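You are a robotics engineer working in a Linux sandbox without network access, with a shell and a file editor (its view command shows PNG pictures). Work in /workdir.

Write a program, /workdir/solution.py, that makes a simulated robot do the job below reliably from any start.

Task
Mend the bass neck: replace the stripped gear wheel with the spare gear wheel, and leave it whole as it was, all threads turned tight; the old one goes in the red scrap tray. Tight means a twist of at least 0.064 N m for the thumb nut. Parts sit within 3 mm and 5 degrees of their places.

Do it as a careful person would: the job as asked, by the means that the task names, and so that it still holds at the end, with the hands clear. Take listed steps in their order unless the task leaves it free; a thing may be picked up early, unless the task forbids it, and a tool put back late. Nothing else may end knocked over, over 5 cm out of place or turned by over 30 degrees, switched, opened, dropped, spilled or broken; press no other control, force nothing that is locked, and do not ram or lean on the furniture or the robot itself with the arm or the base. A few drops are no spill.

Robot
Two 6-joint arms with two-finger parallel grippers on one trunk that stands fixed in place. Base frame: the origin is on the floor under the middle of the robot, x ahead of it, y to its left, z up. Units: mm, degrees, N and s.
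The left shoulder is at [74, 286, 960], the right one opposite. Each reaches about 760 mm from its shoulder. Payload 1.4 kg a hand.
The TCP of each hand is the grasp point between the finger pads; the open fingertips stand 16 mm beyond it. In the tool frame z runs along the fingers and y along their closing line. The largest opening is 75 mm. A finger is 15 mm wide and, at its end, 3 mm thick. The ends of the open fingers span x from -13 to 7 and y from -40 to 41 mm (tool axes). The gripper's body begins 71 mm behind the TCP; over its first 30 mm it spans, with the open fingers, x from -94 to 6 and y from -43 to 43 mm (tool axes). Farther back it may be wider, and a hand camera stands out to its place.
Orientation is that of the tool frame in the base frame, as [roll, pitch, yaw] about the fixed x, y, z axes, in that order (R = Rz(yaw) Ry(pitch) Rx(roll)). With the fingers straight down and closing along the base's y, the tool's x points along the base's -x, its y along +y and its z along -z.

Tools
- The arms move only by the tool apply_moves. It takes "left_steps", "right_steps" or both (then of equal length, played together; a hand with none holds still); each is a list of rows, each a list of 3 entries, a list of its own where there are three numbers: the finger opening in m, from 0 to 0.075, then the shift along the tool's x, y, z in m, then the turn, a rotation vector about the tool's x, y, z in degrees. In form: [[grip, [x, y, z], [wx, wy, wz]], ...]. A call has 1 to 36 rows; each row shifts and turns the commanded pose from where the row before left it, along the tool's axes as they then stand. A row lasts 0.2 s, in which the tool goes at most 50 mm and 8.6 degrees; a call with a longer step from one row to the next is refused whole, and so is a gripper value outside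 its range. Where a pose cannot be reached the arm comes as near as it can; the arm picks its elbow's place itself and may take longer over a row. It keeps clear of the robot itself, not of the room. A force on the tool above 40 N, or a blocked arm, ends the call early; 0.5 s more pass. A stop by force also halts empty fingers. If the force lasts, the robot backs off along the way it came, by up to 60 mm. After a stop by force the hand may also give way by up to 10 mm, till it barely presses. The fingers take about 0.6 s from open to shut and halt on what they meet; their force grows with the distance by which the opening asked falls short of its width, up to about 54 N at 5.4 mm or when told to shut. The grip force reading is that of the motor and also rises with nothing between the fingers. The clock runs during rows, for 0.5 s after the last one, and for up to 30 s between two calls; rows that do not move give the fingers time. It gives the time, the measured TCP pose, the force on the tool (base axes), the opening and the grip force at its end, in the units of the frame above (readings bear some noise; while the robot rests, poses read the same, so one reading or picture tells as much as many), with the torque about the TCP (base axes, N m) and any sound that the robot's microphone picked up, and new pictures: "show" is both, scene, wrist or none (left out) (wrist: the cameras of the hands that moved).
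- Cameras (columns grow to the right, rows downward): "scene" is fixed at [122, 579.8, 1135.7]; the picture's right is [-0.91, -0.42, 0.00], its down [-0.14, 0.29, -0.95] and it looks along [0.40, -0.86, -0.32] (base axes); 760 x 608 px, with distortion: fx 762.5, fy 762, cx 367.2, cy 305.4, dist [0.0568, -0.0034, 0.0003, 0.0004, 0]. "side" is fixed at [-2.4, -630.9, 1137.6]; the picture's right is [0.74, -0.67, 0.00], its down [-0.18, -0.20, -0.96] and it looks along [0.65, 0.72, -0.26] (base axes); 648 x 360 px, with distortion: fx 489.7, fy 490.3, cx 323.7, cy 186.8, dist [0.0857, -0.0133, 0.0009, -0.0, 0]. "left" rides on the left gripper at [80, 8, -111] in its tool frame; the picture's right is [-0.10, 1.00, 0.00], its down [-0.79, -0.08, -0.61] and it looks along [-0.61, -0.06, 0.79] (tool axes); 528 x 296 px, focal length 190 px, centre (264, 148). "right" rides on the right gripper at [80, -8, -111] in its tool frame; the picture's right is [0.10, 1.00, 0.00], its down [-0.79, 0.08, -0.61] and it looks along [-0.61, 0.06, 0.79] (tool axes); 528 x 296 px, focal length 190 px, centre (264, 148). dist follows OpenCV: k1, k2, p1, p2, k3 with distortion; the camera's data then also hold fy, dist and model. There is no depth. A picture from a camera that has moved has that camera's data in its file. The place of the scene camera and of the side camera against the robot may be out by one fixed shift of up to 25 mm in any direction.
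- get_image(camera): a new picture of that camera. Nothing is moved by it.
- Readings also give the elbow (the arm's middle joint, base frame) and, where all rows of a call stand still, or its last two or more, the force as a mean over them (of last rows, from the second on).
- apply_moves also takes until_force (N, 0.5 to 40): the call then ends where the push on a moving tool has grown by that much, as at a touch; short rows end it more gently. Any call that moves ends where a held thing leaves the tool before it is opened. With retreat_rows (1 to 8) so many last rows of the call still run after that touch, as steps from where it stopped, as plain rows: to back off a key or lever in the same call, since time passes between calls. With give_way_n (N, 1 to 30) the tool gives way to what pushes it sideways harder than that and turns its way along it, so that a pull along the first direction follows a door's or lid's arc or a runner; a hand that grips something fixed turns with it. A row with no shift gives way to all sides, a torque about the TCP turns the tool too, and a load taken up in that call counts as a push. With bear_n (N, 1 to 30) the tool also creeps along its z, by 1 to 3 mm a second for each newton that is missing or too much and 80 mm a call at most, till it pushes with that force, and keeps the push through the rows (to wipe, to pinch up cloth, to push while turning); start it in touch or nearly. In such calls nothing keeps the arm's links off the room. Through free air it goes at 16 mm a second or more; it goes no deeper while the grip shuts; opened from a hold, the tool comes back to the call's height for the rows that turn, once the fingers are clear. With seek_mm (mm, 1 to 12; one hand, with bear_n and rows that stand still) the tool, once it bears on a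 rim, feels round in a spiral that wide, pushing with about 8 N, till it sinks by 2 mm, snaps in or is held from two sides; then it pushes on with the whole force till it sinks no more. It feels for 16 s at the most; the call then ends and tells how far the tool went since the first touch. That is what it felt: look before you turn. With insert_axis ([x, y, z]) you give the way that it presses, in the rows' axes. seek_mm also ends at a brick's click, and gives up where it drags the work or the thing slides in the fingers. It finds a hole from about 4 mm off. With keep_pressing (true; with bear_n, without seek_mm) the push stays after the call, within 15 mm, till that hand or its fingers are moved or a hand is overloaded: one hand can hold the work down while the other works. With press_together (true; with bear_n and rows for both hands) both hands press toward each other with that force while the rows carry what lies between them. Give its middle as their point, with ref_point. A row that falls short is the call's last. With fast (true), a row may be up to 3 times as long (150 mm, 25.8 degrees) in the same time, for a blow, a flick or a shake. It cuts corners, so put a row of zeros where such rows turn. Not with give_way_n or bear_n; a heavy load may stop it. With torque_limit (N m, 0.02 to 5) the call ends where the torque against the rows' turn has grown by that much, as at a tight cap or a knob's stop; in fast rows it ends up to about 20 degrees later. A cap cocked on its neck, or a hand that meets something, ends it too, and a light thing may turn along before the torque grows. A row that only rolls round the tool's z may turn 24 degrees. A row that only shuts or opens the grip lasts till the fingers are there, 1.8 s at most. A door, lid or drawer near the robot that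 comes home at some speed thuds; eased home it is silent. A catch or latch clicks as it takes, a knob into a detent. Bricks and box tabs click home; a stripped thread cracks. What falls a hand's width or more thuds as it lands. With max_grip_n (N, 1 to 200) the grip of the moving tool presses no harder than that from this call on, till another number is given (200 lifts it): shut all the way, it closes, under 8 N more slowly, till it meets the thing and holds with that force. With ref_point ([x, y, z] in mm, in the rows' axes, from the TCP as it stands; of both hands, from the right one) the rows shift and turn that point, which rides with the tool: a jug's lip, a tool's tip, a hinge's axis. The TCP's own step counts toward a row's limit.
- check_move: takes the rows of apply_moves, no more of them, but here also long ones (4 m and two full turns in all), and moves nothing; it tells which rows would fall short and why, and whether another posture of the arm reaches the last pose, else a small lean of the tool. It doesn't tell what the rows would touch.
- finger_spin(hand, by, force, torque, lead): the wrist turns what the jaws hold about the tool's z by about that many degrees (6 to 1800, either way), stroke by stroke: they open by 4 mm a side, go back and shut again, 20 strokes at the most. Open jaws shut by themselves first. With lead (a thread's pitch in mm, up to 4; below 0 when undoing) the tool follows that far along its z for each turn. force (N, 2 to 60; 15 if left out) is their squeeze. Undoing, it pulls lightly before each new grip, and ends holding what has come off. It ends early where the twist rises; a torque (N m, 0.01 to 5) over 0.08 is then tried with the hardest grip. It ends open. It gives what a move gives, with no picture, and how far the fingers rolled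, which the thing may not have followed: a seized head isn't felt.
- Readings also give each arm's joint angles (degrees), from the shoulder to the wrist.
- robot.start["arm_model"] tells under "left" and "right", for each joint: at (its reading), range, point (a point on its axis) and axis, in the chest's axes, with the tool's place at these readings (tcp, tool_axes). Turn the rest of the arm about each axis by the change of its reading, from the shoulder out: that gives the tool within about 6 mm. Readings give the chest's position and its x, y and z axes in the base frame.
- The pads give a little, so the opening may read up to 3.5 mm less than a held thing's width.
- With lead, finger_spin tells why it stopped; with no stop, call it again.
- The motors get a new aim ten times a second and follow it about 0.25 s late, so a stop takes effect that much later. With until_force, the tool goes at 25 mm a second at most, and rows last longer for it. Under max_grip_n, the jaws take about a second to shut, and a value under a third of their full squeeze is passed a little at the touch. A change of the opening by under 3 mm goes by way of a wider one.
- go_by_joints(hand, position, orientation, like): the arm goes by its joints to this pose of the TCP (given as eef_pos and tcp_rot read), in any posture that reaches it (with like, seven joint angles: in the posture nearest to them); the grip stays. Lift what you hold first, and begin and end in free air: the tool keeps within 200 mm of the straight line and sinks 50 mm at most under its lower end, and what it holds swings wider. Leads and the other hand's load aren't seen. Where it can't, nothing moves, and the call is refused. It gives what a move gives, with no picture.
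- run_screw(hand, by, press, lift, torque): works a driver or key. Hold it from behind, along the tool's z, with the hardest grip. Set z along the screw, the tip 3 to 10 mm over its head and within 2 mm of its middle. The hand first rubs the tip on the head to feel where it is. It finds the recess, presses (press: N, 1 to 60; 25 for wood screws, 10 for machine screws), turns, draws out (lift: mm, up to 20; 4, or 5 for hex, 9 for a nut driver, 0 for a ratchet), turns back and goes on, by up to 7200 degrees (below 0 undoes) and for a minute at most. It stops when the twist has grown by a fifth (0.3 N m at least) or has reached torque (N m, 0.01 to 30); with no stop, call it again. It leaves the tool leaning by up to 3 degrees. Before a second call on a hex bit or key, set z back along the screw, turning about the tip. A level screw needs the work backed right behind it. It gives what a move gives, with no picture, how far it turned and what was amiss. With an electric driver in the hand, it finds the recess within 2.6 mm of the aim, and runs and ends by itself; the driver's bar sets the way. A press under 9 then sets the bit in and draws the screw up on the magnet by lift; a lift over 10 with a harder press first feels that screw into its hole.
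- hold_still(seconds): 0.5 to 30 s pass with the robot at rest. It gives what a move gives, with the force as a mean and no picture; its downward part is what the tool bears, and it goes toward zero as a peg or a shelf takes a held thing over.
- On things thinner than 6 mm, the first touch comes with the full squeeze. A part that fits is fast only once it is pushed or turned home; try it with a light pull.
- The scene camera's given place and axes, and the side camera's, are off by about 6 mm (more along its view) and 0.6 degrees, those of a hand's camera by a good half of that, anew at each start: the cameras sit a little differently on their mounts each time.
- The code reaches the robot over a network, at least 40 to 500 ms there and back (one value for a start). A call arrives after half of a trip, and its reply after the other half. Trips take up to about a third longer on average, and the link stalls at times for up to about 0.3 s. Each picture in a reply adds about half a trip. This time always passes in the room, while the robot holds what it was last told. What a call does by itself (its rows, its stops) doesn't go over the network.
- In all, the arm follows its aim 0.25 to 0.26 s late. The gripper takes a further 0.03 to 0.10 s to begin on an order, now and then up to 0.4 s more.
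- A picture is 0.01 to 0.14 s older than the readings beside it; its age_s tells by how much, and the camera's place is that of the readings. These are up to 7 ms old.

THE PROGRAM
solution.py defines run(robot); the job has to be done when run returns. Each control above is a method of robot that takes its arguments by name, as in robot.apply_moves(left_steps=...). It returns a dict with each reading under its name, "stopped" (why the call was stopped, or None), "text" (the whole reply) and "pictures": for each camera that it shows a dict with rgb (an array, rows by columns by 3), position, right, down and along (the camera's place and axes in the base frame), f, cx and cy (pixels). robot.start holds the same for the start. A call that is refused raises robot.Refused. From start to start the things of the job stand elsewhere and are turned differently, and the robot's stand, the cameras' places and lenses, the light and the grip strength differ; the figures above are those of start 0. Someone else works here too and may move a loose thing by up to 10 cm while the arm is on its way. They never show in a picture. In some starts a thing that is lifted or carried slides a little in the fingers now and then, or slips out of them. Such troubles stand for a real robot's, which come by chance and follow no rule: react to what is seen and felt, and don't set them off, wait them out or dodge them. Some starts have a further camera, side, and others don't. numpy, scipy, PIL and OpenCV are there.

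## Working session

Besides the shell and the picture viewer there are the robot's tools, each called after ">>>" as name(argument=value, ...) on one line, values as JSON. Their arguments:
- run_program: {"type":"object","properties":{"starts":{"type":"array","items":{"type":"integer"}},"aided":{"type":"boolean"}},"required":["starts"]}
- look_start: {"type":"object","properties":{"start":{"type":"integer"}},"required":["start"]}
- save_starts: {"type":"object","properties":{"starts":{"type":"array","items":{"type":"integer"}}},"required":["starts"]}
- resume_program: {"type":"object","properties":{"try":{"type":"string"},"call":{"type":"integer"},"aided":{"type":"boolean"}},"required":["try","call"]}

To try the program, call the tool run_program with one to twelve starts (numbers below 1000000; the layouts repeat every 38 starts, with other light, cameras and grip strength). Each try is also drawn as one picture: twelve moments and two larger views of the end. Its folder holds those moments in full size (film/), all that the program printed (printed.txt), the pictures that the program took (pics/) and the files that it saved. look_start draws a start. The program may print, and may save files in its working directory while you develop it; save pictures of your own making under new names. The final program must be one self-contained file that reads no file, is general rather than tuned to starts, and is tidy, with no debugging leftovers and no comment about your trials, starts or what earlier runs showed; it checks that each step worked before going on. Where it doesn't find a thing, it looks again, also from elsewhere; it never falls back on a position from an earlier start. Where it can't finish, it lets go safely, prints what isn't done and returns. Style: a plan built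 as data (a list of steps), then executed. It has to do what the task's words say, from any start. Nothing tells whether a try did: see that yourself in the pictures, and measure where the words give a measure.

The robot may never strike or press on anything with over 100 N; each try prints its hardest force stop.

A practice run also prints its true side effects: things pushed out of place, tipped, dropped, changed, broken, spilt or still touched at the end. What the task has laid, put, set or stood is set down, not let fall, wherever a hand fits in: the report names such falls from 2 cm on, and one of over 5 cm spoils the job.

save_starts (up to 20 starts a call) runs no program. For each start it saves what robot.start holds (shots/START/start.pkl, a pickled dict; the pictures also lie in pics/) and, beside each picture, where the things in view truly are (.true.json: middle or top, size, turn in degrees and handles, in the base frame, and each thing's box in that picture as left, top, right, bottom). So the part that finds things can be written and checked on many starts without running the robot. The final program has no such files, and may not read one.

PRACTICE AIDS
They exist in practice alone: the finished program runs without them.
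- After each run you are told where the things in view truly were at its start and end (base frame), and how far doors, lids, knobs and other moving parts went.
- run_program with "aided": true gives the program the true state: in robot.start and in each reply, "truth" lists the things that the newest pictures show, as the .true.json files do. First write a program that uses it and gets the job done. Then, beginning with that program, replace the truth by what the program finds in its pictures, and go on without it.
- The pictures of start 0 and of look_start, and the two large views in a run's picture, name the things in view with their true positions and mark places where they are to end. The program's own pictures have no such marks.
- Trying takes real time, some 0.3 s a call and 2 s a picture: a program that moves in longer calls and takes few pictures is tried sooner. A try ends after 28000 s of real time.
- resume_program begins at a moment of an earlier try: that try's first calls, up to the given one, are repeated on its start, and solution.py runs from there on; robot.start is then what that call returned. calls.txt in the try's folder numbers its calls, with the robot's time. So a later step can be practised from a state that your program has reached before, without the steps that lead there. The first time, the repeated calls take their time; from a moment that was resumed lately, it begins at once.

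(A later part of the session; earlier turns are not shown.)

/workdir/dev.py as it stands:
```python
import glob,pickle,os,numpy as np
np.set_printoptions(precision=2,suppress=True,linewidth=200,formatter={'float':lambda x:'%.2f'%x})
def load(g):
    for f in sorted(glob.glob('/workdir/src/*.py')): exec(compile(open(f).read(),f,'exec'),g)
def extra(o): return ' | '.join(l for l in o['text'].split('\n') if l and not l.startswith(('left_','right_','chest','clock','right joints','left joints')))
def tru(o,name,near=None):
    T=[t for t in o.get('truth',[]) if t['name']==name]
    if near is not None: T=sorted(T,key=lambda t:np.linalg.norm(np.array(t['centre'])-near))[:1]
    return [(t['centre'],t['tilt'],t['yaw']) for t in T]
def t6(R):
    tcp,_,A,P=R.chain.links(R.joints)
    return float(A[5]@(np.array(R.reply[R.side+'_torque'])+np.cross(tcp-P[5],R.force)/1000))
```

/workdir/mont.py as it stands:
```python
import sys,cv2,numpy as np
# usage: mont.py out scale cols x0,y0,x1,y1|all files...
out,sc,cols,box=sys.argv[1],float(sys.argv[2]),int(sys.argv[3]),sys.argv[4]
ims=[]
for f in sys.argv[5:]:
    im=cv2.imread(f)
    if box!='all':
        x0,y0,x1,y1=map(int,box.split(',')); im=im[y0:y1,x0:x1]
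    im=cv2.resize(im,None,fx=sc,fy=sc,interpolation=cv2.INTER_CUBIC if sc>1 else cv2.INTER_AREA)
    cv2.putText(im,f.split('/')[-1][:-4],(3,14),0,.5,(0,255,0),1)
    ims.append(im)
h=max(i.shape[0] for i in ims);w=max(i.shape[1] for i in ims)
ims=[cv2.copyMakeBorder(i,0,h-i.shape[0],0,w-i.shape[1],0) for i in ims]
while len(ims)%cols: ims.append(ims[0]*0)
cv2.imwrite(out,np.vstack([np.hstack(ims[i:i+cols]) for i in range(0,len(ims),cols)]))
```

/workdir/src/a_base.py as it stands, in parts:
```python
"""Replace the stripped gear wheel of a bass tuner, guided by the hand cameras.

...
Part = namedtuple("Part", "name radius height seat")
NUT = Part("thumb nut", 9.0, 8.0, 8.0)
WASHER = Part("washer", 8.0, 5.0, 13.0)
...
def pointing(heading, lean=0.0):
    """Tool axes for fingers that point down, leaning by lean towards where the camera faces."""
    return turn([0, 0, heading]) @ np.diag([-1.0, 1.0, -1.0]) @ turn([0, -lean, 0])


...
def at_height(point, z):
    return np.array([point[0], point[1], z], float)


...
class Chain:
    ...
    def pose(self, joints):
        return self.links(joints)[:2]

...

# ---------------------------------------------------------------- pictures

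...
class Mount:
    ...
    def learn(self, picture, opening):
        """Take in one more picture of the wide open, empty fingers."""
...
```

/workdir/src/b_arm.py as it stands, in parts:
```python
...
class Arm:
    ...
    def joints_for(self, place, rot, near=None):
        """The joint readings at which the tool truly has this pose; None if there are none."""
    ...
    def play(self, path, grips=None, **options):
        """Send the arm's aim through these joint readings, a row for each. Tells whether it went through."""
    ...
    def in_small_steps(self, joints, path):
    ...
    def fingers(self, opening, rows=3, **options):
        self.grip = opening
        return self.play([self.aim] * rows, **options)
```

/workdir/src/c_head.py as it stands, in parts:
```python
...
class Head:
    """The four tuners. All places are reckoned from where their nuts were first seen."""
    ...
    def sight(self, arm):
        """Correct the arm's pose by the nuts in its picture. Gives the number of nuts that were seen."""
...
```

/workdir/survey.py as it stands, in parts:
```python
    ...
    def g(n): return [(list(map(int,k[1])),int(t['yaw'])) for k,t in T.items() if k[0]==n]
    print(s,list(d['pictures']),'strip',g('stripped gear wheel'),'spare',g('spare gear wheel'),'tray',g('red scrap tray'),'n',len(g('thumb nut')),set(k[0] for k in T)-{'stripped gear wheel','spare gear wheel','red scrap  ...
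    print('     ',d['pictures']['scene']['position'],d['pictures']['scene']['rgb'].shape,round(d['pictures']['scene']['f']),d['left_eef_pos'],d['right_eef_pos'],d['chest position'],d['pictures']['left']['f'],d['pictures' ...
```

```bash
cd /workdir; P=runs/010_start1/pics; F=($(ls $P/*_right.png)); n=${#F[@]}; python3 mont.py pics/a.png 2.6 3 170,0,370,200 ${F[$((n-3))]} ${F[$((n-2))]} ${F[$((n-1))]}; S=$(ls $P/*_scene.png | tail -1); python3 mont.py pics/b.png 5 1 230,370,390,474 $S; python3 -c "
import cv2,numpy as np
a=cv2.imread('pics/a.png');b=cv2.imread('pics/b.png');cv2.imwrite('pics/a.png',np.hstack([a[:,520:],b[:520,100:700]]))"
```

```text
(no output)
```

View /workdir/pics/a.png

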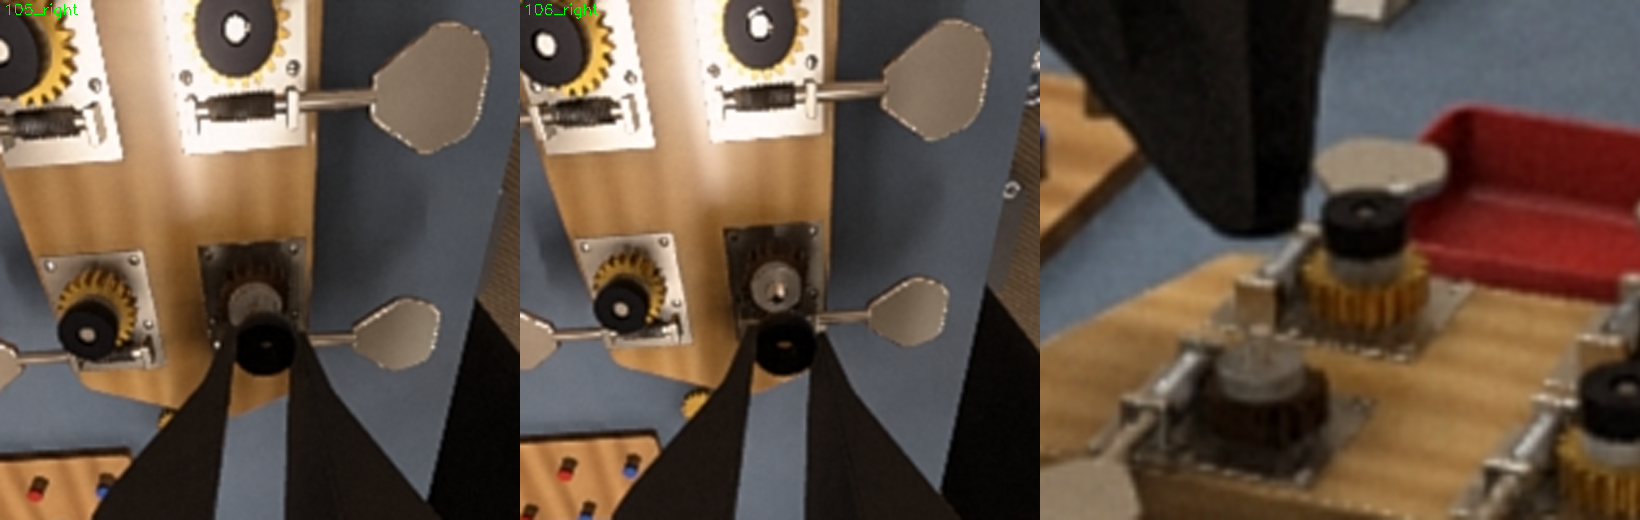

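```bash
cd /workdir; df -h . | tail -1; cat >> dev.py <<'E'
import cv2,copy
def _pack(o):
    o=dict(o)
    for k in('scene','left','right','side'): o.pop(k,None)
    o['pictures']={c:dict(p,rgb=cv2.imencode('.png',p['rgb'])[1]) for c,p in o.get('pictures',{}).items()}
    return o
def _unpack(o):
    o=dict(o); o['pictures']={c:dict(p,rgb=cv2.imdecode(p['rgb'],1)) for c,p in o['pictures'].items()}
    return o
def readlog(run):
    out=[]
    with open(f'/workdir/runs/{run}/log.pkl','rb') as f:
        while True:
            try: out.append(pickle.load(f))
            except EOFError: return out
class EndOfLog(BaseException): pass
class _Refused(Exception): pass
class Rec:
    """records calls; replays the first n calls of an earlier run"""
    def __init__(s,robot,run=None,n=10**9):
        s.robot=robot; s.old=readlog(run)[:n+1] if run else []; s.n=0
        s.Refused=robot.Refused if robot else _Refused
        s.f=open('log.pkl','wb') if robot else None
        e=s.old[0] if s.old else ('start',{},_pack(robot.start))
        s.start=_unpack(e[2]); s.put(e); s.last=s.start; s.truth=s.start.get('truth')
    def put(s,e):
        if s.f: pickle.dump(e,s.f); s.f.flush()
    @property
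    def live(s): return s.n>=len(s.old)
    def __getattr__(s,name):
        if name.startswith('_'): raise AttributeError(name)
        def call(**kw):
            s.n+=1
            if s.n<len(s.old):
                e=s.old[s.n]
                if e[0]!=name: print('REPLAY MISMATCH',s.n,e[0],name); raise EndOfLog
                o=_unpack(e[2])
            elif s.robot is None: raise EndOfLog
            else: o=getattr(s.robot,name)(**kw); e=(name,kw,_pack(o))
            s.put(e); s.last=o; s.truth=o.get('truth',s.truth); return o
        return call
E
cat > exp1.py <<'E'
from dev import *
load(globals())
def main(robot,tail=None):
    global L,R,H,top,rep,reach,arc
    L=Arm(robot,'left');R=Arm(robot,'right')
    L.go((np.array([240,300,1000.]),pointing(0,5*DEG)))
    H=Head([450.3,-68.8,822],-45*DEG); top=H.tops[0]
    def rep(t,see=True,name='thumb nut',ref=top):
        n=H.sight(R) if see else -1; p,M=R.pose(); tip=p+TIP*M[:,2]
        if robot.live: print('#%d'%robot.n,t,n,'tip',tip-ref,'tilt',M[:2,2]/DEG,'F',R.force,'Tz',R.reply['right_torque'][2],R.opening,R.reply['right_gripper_force'],extra(R.reply),tru(R.reply,name,tip) if name else '')
        return tip-ref
    def reach(tip,M,tol,grip=None,show='wrist',tries=4):
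        for i in range(tries):
            R.go((tip+UP*TIP,M),grip=grip,settle=True,show=show)
            if show!='none': H.sight(R)
            p,m=R.pose(); e=p+TIP*m[:,2]-tip
            if (abs(e)<tol).all(): break
        return e
    def arc(a,b,z0,z1,n=26):
        P=[];q=R.aim
        for s in np.arange(1,n+1)/n:
            q=R.joints_for(top+UP*(TIP+z0+s*(z1-z0)),pointing(a+s*(b-a)),q);P.append(q)
        return R.in_small_steps(R.aim,P)
    for z,h in[(900,0),(880,110),(870,45),(870,-45)]:
        R.go((at_height(top,z),pointing(h*DEG)),show='wrist');H.sight(R);R.mount.learn(R.reply['pictures']['right'],R.opening)
    H.marks=[1,2,3]
    h0,h1=-55*DEG,125*DEG
    reach(top+UP*8,pointing(h0),3,34)
    for i in range(16):
        z=-7+.5*i
        e=reach(top+UP*z,pointing(h0),2,show='wrist' if i%4==0 else 'none')
        R.fingers(0,2,max_grip_n=15)
        P=arc(h0,h1,z,z+3);R.play(P+[P[-1]])
        R.go((top+UP*(TIP+z+14),pointing(h1)),step=5,show='wrist' if i%4==0 else 'none')
        if i%4==0: print(e); zz=rep('pull')[2]
        if R.pose()[0][2]-TIP-top[2]>z+7: break
        R.go((top+UP*(TIP+z),pointing(h1)));R.grip=34
        R.play([R.aim]*2+arc(h1,h0,z+2,z+2))
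    def carry(to,M,name):
        p,m=R.pose()
        R.go((at_height(p,860),m),(at_height(to,860),M),(at_height(to,740+TIP+15),M),show='wrist');rep('carried',name=name,ref=to)
    def put(to,M,name):
        carry(to,M,name)
        R.go((at_height(to,740+TIP-5),M),step=4,show='wrist');rep('down',name=name,ref=to)
        R.fingers(40,3)
        R.go((at_height(to,740+TIP+15),M),show='wrist');rep('left',name=name,ref=to)
    def over(M,grip):
        p,m=R.pose()
        R.go((at_height(p,860),m),(at_height(top,860),M),show='wrist',grip=grip);H.sight(R)
    put(np.array([300,-10,740.]),pointing(45*DEG),'thumb nut')
    M=pointing(45*DEG);over(M,28);reach(top+UP*3,M,1.5)
    print(reach(top-UP*11.5,M,np.array([1.5,1.5,.8]),tries=6))
    R.fingers(0,2,max_grip_n=15,show='wrist');rep('washer grip',name='nylon thrust washer')
    R.go((top+UP*(TIP+12),M),step=5,show='both');rep('washer up',name='nylon thrust washer')
    put(np.array([270,40,740.]),pointing(45*DEG),'nylon thrust washer')
    M=pointing(-45*DEG);over(M,38);reach(top+UP*3,M,1.5)
    print(reach(top-UP*19,M,1.5))
    R.fingers(0,2,max_grip_n=15,show='wrist');rep('gear grip',name='stripped gear wheel')
    R.go((top+UP*(TIP+12),M),step=5,show='both');rep('gear up',name='stripped gear wheel')
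    put(np.array([240,-20,740.]),pointing(45*DEG),'stripped gear wheel')
    for h in (-45,45,135):
        over(pointing(h*DEG),30); reach(top+UP*3,pointing(h*DEG),3)
    if tail: tail(globals(),robot)
E
cat > solution.py <<'E'
import sys; sys.path.insert(0,'/workdir')
from exp1 import *
def run(robot): main(Rec(robot))
E
```

```text
/dev/vda        252G  1.7G   80G   3% /
```

>>> run_program(starts=[1], aided=true)

```text
start 1: the program ran to its end; ended at 392 s after 113 calls; force stops 0; side effects: none; picture: runs/011_start1/film.png
truly, at the start (base frame, mm): brass gear wheel middle [458.0, -114.0, 805.0], turned 135.0 degrees; nylon thrust washer middle [458.0, -114.0, 812.0], turned 135.0 degrees; brass gear wheel middle [496.0, -76.0, 805.0], turned 135.0 degrees; nylon thrust washer middle [496.0, -76.0, 812.0], turned 135.0 degrees; spare gear wheel middle [360.0, 51.0, 744.0], turned 142.0 degrees; nylon thrust washer middle [404.0, -61.0, 812.0], turned 135.0 degrees; brass gear wheel middle [443.0, -23.0, 805.0], turned 135.0 degrees; nylon thrust washer middle [443.0, -23.0, 812.0], turned 135.0 degrees; thumb nut middle [458.0, -114.0, 818.0], turned 135.0 degrees; thumb nut middle [496.0, -76.0, 818.0], turned 135.0 degrees; thumb nut middle [404.0, -61.0, 818.0], turned 135.0 degrees; thumb nut middle [443.0, -23.0, 818.0], turned 135.0 degrees; stripped gear wheel middle [404.0, -61.0, 805.0], turned 135.0 degrees; red scrap tray top [539.0, 63.0, 744.0], turned -46.0 degrees; red pole magnet middle [339.0, 144.0, 752.0], turned -45.0 degrees; blue pole magnet middle [371.0, 113.0, 752.0], turned -45.0 degrees
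truly, at the end (base frame, mm): brass gear wheel middle [458.0, -115.0, 805.0], turned 135.0 degrees; nylon thrust washer middle [458.0, -115.0, 812.0], turned 135.0 degrees; brass gear wheel middle [496.0, -76.0, 805.0], turned 135.0 degrees; nylon thrust washer middle [496.0, -76.0, 812.0], turned 135.0 degrees; spare gear wheel middle [360.0, 51.0, 744.0], turned 142.0 degrees; nylon thrust washer middle [272.0, 41.0, 742.0], turned 135.0 degrees; brass gear wheel middle [443.0, -23.0, 805.0], turned 135.0 degrees; nylon thrust washer middle [443.0, -23.0, 812.0], turned 135.0 degrees; thumb nut middle [458.0, -114.0, 818.0], turned 135.0 degrees; thumb nut middle [496.0, -76.0, 818.0], turned 135.0 degrees; thumb nut middle [301.0, -11.0, 744.0], turned 45.0 degrees; thumb nut middle [443.0, -23.0, 818.0], turned 135.0 degrees; stripped gear wheel middle [240.0, -21.0, 744.0], turned -135.0 degrees; red scrap tray top [539.0, 63.0, 744.0], turned -46.0 degrees; blue pole magnet middle [371.0, 113.0, 752.0], turned -45.0 degrees; scrap tray middle [539.0, 63.0, 754.0], turned -46.0 degrees
[0.10 -1.02 0.32]
#13 pull 2 tip [-1.51 2.02 -6.33] tilt [-0.82 0.59] F [-0.30 -0.60 -5.00] Tz -0.04 17.2 13.8  [([404.0, -61.0, 819.0], 0, -56.0)]
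[0.98 0.33 0.67]
#38 pull 3 tip [-0.07 0.05 -4.09] tilt [-0.77 0.45] F [-2.20 -1.30 -6.00] Tz -0.07 17.2 13.5  [([405.0, -61.0, 821.0], 0, -56.0)]
[0.21 1.58 0.02]
#63 pull 3 tip [0.62 -0.96 -2.90] tilt [-0.40 0.15] F [1.40 1.90 -4.80] Tz -0.06 17.2 13.8  [([405.0, -61.0, 823.0], 0, -56.0)]
#83 carried 2 tip [-0.46 -3.01 17.61] tilt [0.09 -0.14] F [0.50 0.10 0.80] Tz 0.04 17.2 14.5  [([300.0, -13.0, 762.0], 1, 45.0)]
#84 down 1 tip [0.24 -1.55 0.22] tilt [0.10 -0.23] F [0.00 -1.80 2.60] Tz 0.04 17.2 14.4  [([301.0, -11.0, 744.0], 1, 45.0)]
#86 left 2 tip [-0.56 -7.79 9.97] tilt [0.08 -1.48] F [-2.00 -3.90 -1.00] Tz 0.05 40.2 0.0  [([301.0, -11.0, 744.0], 0, 45.0)]
[-0.02 -1.01 -0.02]
#91 washer grip 3 tip [-0.19 -0.80 -10.97] tilt [0.02 -0.04] F [-0.20 -0.50 0.90] Tz 0.02 15.2 10.8  [([405.0, -61.0, 812.0], 0, 135.0)]
#92 washer up 3 tip [-0.47 -0.88 7.58] tilt [-0.47 -0.38] F [0.60 -1.10 0.20] Tz 0.03 15.2 11.1  [([405.0, -61.0, 830.0], 1, 135.0)]
#93 carried 1 tip [0.83 -0.83 19.02] tilt [-0.02 -0.02] F [1.10 0.00 0.50] Tz -0.01 15.2 11.1  [([272.0, 39.0, 759.0], 0, 135.0)]
#94 down 1 tip [2.06 0.71 2.41] tilt [0.04 0.01] F [-1.50 -2.00 2.90] Tz 0.02 15.2 10.8  [([272.0, 41.0, 742.0], 0, 135.0)]
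#96 left 1 tip [-0.20 -4.00 11.28] tilt [-0.20 -0.83] F [0.50 0.80 -0.70] Tz -0.01 40.2 0.0  [([272.0, 41.0, 742.0], 0, 135.0)]
[-0.30 -1.10 -1.34]
#102 gear grip 2 tip [0.62 -0.50 -19.48] tilt [-0.22 -0.08] F [1.10 1.10 0.20] Tz 0.03 25.0 14.2  [([405.0, -61.0, 805.0], 0, 135.0)]
#103 gear up 2 tip [-0.21 -0.80 7.83] tilt [-0.38 -0.31] F [-0.60 0.10 -1.10] Tz 0.0 25.0 14.3  [([404.0, -61.0, 833.0], 1, 135.0)]
#104 carried 2 tip [-1.15 -1.72 16.12] tilt [0.11 -0.18] F [0.20 -0.30 0.80] Tz -0.02 25.0 14.7  [([239.0, -22.0, 758.0], 0, -135.0)]
#105 down 0 tip [0.48 0.28 1.57] tilt [0.27 0.06] F [-1.60 -2.30 3.60] Tz -0.01 25.0 14.2  [([240.0, -21.0, 744.0], 0, -135.0)]
#107 left 2 tip [-0.81 -3.95 11.47] tilt [0.03 -0.76] F [0.60 0.80 -0.70] Tz 0.01 40.2 0.0  [([240.0, -21.0, 744.0], 0, -135.0)]
```

```bash
cd /workdir && ls && cat src/a_base.py
```

```text
__pycache__
dev.py
exp1.py
fing.pkl
fing.py
fing2.py
fit4.pkl
kin.py
lib0.py
mont.py
pics
runs
shots
solution.py
src
start0
survey.py
t1.py
t2.py
t3.py
t4.py
t5.py
vis0.py
"""Replace the stripped gear wheel of a bass tuner, guided by the hand cameras.

Lengths are in mm and angles in radians, unless a name says otherwise.
"""
import itertools
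from collections import namedtuple

import cv2
import numpy as np
from scipy import ndimage
from scipy.optimize import least_squares
from scipy.spatial.transform import Rotation

UP = np.array([0.0, 0.0, 1.0])
DEG = np.pi / 180

# The parts of a tuner; seat is the height of a part's underside below the top of the stack.
Part = namedtuple("Part", "name radius height seat")
NUT = Part("thumb nut", 9.0, 8.0, 8.0)
WASHER = Part("washer", 8.0, 5.0, 13.0)
OLD = Part("stripped gear wheel", 13.0, 8.0, 21.0)
SPARE = Part("spare gear wheel", 13.0, 8.0, 21.0)
TUNER_GRID = (76.0, 54.0)       # along and across the neck
STACK_OVER_TABLE = 82.0

# The right gripper in its tool frame (the left one is its mirror image).
TIP = 16.0
FINGER = np.array([(-44.0, 2.05, -26.55), (-17.85, 0.2, 1.75), (-4.8, 0.1, 15.7), (5.15, 0.2, 15.95),
                   (5.85, 2.6, 16.35), (5.95, 7.5, -11.1), (6.3, 24.05, -51.4)])
CAMERA_PLACE = np.array([80.3, -8.0, -110.6])
CAMERA_AXES = Rotation.from_matrix([[0.0973, -0.7868, -0.6095], [0.9953, 0.0768, 0.0598],
                                    [-0.0003, -0.6124, 0.7906]]).as_matrix()


class Trouble(Exception):
    """A step that did not work out."""


# ---------------------------------------------------------------- geometry

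def turn(vector):
    return cv2.Rodrigues(np.asarray(vector, float))[0]


def turn_vector(matrix):
    return Rotation.from_matrix(matrix).as_rotvec()


def pointing(heading, lean=0.0):
    """Tool axes for fingers that point down, leaning by lean towards where the camera faces."""
    return turn([0, 0, heading]) @ np.diag([-1.0, 1.0, -1.0]) @ turn([0, -lean, 0])


def heading_of(axes):
    return np.arctan2(-axes[0, 1], axes[1, 1])


def length(vector):
    return float(np.linalg.norm(vector))


def unit(vectors):
    return vectors / np.maximum(np.linalg.norm(vectors, axis=-1, keepdims=True), 1e-9)


def at_height(point, z):
    return np.array([point[0], point[1], z], float)


def circle(count):
    angle = (np.arange(count) + 0.5) * 2 * np.pi / count
    return np.stack([np.cos(angle), np.sin(angle), 0 * angle], -1)


class Chain:
    """An arm's kinematics."""
    JOINTS = [0, 1, 3, 4, 5, 6]

    def __init__(self, start, side):
        model = start["arm_model"][side]
        chest = np.array(start["chest position"], float)
        axes = np.array(start["chest axes"], float).T
        self.home = np.radians(np.array(model["at"])[self.JOINTS])
        self.low, self.high = np.radians(np.array(model["range"])[self.JOINTS]).T
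        self.points = np.array(model["point"])[self.JOINTS] @ axes.T + chest
        self.axes = unit(np.array(model["axis"])[self.JOINTS] @ axes.T)
        self.tcp = axes @ model["tcp"] + chest
        self.tool = Rotation.from_matrix(axes @ np.array(model["tool_axes"]).T).as_matrix()

    def links(self, joints):
        rot, shift, axes, points = np.eye(3), np.zeros(3), [], []
        for axis, point, angle in zip(self.axes, self.points, joints - self.home):
            axes.append(rot @ axis)
            points.append(rot @ point + shift)
            rot = rot @ turn(axis * angle)
            shift = points[-1] - rot @ point
        return rot @ self.tcp + shift, rot @ self.tool, np.array(axes), np.array(points)

    def pose(self, joints):
        return self.links(joints)[:2]

    def solve(self, place, rot, joints):
        """Joint angles for a pose, near the given ones; None if out of reach. Limits aren't looked at."""
        for _ in range(40):
            tcp, tool, axes, points = self.links(joints)
            miss = np.r_[place - tcp, 200 * turn_vector(rot @ tool.T)]
            if length(miss) < 0.01:
                return joints
            slope = np.vstack([np.cross(axes, tcp - points).T, 200 * axes.T])
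            step = np.linalg.solve(slope.T @ slope + 20 * np.eye(6), slope.T @ miss)
            joints = joints + step * min(1.0, 0.4 / np.abs(step).max())
        return None

    def room(self, joints):
        """The least angle that is left to a joint's end or to a straight elbow."""
        return min((joints - self.low).min(), (self.high - joints).min(), joints[2] - 14 * DEG)


# ---------------------------------------------------------------- pictures

def sample(image, pixels):
    flat = pixels.reshape(-1, 2)
    values = ndimage.map_coordinates(image, [flat[:, 1], flat[:, 0]], order=1, mode="nearest")
    return values.reshape(pixels.shape[:-1])


def find_edges(image, pixels, normals, reach):
    """Along each normal, the offset and the strength of the best rising edge within reach."""
    along = np.arange(-reach - 1, reach + 1.01, 0.25)
    profile = sample(image, pixels[:, None] + along[None, :, None] * normals[:, None])
    rise = ndimage.gaussian_filter1d(profile[:, 4:] - profile[:, :-4], 1.5, axis=1)
    along = along[2:-2]
    peak = np.zeros(rise.shape, bool)
    peak[:, 1:-1] = (rise[:, 1:-1] >= rise[:, 2:]) & (rise[:, 1:-1] > rise[:, :-2])
    score = peak * np.sqrt(np.maximum(rise, 0)) * np.exp(-0.5 * (along / (0.9 * reach)) ** 2)
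    best, row = np.clip(score.argmax(1), 1, len(along) - 2), np.arange(len(pixels))
    before, top, after = rise[row, best - 1], rise[row, best], rise[row, best + 1]
    fine = np.clip(0.5 * (before - after) / np.minimum(before - 2 * top + after, -1e-6), -1, 1)
    return along[best] + 0.25 * fine, top * peak[row, best]


def fit_edges(measure, prior, reaches, start=None, noise=0.4):
    """Fit parameters of prior covariance prior to edges.

    measure(x, reach) gives each edge's offset in pixels, its weight and the offset's slope by x.
    Returns the parameters, their covariance and which edges agree with them.
    """
    stiffness = np.linalg.inv(prior)
    x = np.zeros(len(prior)) if start is None else np.array(start, float)
    for reach in reaches:
        offset, trust, slope = measure(x, reach)
        step = np.zeros(len(x))
        for _ in range(6):
            miss = offset - slope @ step
            weight = trust / (1 + (miss / (0.25 * reach)) ** 2) ** 2 / noise ** 2
            normal = slope.T @ (slope * weight[:, None]) + stiffness
            step = np.linalg.solve(normal, slope.T @ (weight * offset) - stiffness @ x)
        x = x + step
    return x, np.linalg.inv(normal), (trust > 0.2) & (np.abs(miss) < 0.55)


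class View:
    """A picture and the pose of the camera that took it."""

    def __init__(self, picture, place=None, axes=None):
        self.picture = picture
        self.rgb = picture["rgb"].astype(np.float32)
        self.grey = self.rgb.mean(2)
        self.free = np.ones(self.grey.shape, np.float32)
        self.focal = np.array([picture["f"], picture.get("fy", picture["f"])])
        self.centre = np.array([picture["cx"], picture["cy"]]) - 0.5
        self.bend = picture["dist"][:2] if "dist" in picture else (0.0, 0.0)
        self.place = np.array(picture["position"], float) if place is None else place
        self.axes = np.array([picture[k] for k in ("right", "down", "along")]).T if axes is None else axes

    def posed(self, place, axes):
        view = object.__new__(View)
        view.__dict__.update(self.__dict__, place=place, axes=axes)
        return view

    def moved(self, x):
        return self.posed(self.place + x[:3], turn(x[3:6]) @ self.axes)

    def stretch(self, flat):
        square = np.minimum((flat ** 2).sum(-1, keepdims=True), 2.0)
        return 1 + self.bend[0] * square + self.bend[1] * square ** 2

    def project(self, points):
        local = (np.asarray(points) - self.place) @ self.axes
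        flat = local[..., :2] / np.maximum(local[..., 2:], 1e-3)
        return self.centre + self.focal * flat * self.stretch(flat)

    def on_plane(self, pixels, z):
        bent = flat = (np.asarray(pixels, float) - self.centre) / self.focal
        for _ in range(4):
            flat = bent / self.stretch(flat)
        rays = np.concatenate([flat, np.ones(flat.shape[:-1] + (1,))], -1) @ self.axes.T
        return self.place + rays * (z - self.place[2]) / np.minimum(rays[..., 2:], -1e-3)

    def sees(self, pixels):
        """1 where a pixel is in the picture and clear of the gripper."""
        size = np.array(self.grey.shape[::-1])
        inside = ((pixels > 2) & (pixels < size - 3)).all(-1)
        return inside * (sample(self.free, pixels) > 0.99)

    def from_above(self, image, middle, half, step=1.0):
        """The image as a map of the level plane through middle: values, validity and the points."""
        line = np.arange(-half, half + 1e-6, step)
        points = np.stack(np.broadcast_arrays(line[None] + middle[0], line[:, None] + middle[1], middle[2]), -1)
        pixels = np.clip(self.project(points), -1e4, 1e4).astype(np.float32)
        return cv2.remap(image, pixels, None, cv2.INTER_LINEAR), self.sees(pixels) > 0, points

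    def normals(self, points, tangents, outward):
        """Pixels of outline points, and the outline's normals there."""
        pixels = self.project(points)
        along = self.project(points + 0.01 * tangents) - pixels
        normals = unit(np.stack([along[:, 1], -along[:, 0]], -1))
        side = ((self.project(points + 0.01 * outward) - pixels) * normals).sum(1)
        return pixels, normals * np.where(side < 0, -1, 1)[:, None]

    def outline(self, top, radius, height, count=48, axes=np.eye(3)):
        """The outline of an upright cylinder: its points, their pixels and the normals."""
        outward = circle(count) @ axes.T
        points = top + radius * outward
        points -= np.outer(((self.place - points) * outward).sum(1) > 0, height * axes[:, 2])
        return (points,) + self.normals(points, np.cross(axes[:, 2], outward), outward)

    def shift_slope(self, points, normals):
        """How far edges move along their normals as the points shift."""
        pixels = self.project(points)
        return np.stack([((self.project(points + 0.01 * e) - pixels) * normals).sum(1) * 100
                         for e in np.eye(3)], -1)

    def pose_slope(self, points, normals):
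        """How far edges move along their normals as the camera shifts and turns."""
        slope = self.shift_slope(points, normals)
        return -np.hstack([slope, np.cross(points - self.place, slope)])

    def hide(self, points, margin=3):
        corners = np.clip(self.project(points), -3000, 3000)
        hull = cv2.convexHull(np.round(corners * 16).astype(np.int32))
        cv2.fillConvexPoly(self.free, hull, 0.0, cv2.LINE_8, 4)
        cv2.polylines(self.free, [hull], True, 0.0, margin, cv2.LINE_8, 4)


class Mount:
    """Where a hand's camera sits in the tool frame, found from the fingers' outline in its pictures."""
    SAMPLES = (8, 5, 4, 2, 8, 12)

    def __init__(self, side):
        self.mirror = np.array([1.0, 1.0 if side == "right" else -1.0, 1.0])
        self.place = CAMERA_PLACE * self.mirror
        self.axes = self.mirror[:, None] * CAMERA_AXES * [self.mirror[1], 1, 1]
        self.shots = []
        self.nominal = (self.place, self.axes)

    def finger_outline(self, view, opening):
        points, tangents, flip = [], [], []
        for side in (1, -1):
            corners = (FINGER + [0, opening / 2, 0]) * [1, side, 1]
            for a, b, count in zip(corners, corners[1:], self.SAMPLES):
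                for share in (np.arange(count) + 1) / (count + 1):
                    points.append(a + share * (b - a))
                    tangents.append(side * (b - a))
        points = np.array(points)
        pixels = view.project(points)
        along = view.project(points + 0.01 * np.array(tangents)) - pixels
        return points, pixels, unit(np.stack([along[:, 1], -along[:, 0]], -1))

    def learn(self, picture, opening):
        """Take in one more picture of the wide open, empty fingers."""
        self.shots.append((View(picture, *self.nominal), opening))
        shifts = np.array(list(itertools.product(np.arange(-11.0, 11.1), repeat=3)))
        score = 0
        for view, width in self.shots[-3:]:
            points, _, normals = self.finger_outline(view, width)
            light = ndimage.gaussian_filter(np.log(view.grey + 10), 0.8)
            pixels = view.project(points[None] - shifts[:, None])
            rise = sample(light, pixels + 1.5 * normals) - sample(light, pixels - 1.5 * normals)
            score = score + np.clip(rise, -0.2, 0.4).mean(1)

        def measure(x, reach):
            found = []
            for shot, gap in self.shots:
                shot = shot.moved(x)
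                spots, seen, outward = self.finger_outline(shot, gap)
                offset, strength = find_edges(shot.grey, seen, outward, reach)
                found.append((offset, np.clip((strength - 5) / 15, 0, 1), shot.pose_slope(spots, outward)))
            return [np.concatenate(column) for column in zip(*found)]

        prior = np.diag([3.0] * 3 + [0.3 * DEG] * 3) ** 2
        x, _, _ = fit_edges(measure, prior, (3, 2, 1.5, 1.5), np.r_[shifts[score.argmax()], 0, 0, 0], 0.25)
        fitted = self.shots[0][0].moved(x)
        self.place, self.axes = fitted.place, fitted.axes

    def view(self, picture, opening):
        """The picture as a view in the tool frame, with the gripper masked."""
        view = View(picture, self.place, self.axes)
        base = np.array([(6.3, 25.5, -68.0), (6.0, 0.0, -68.0), (-90.0, 2.0, -68.0), (-90.0, 25.5, -68.0)])
        for side in (1, -1):
            for piece in (FINGER[1:6], np.vstack([FINGER[[0, 1, 5, 6]], base])):
                view.hide((piece + [0, opening / 2, 0]) * [1, side, 1])
        view.hide(np.array(list(itertools.product((7.0, -90.0), (-48.0, 48.0), (-61.0, -115.0)))))
        return view
```

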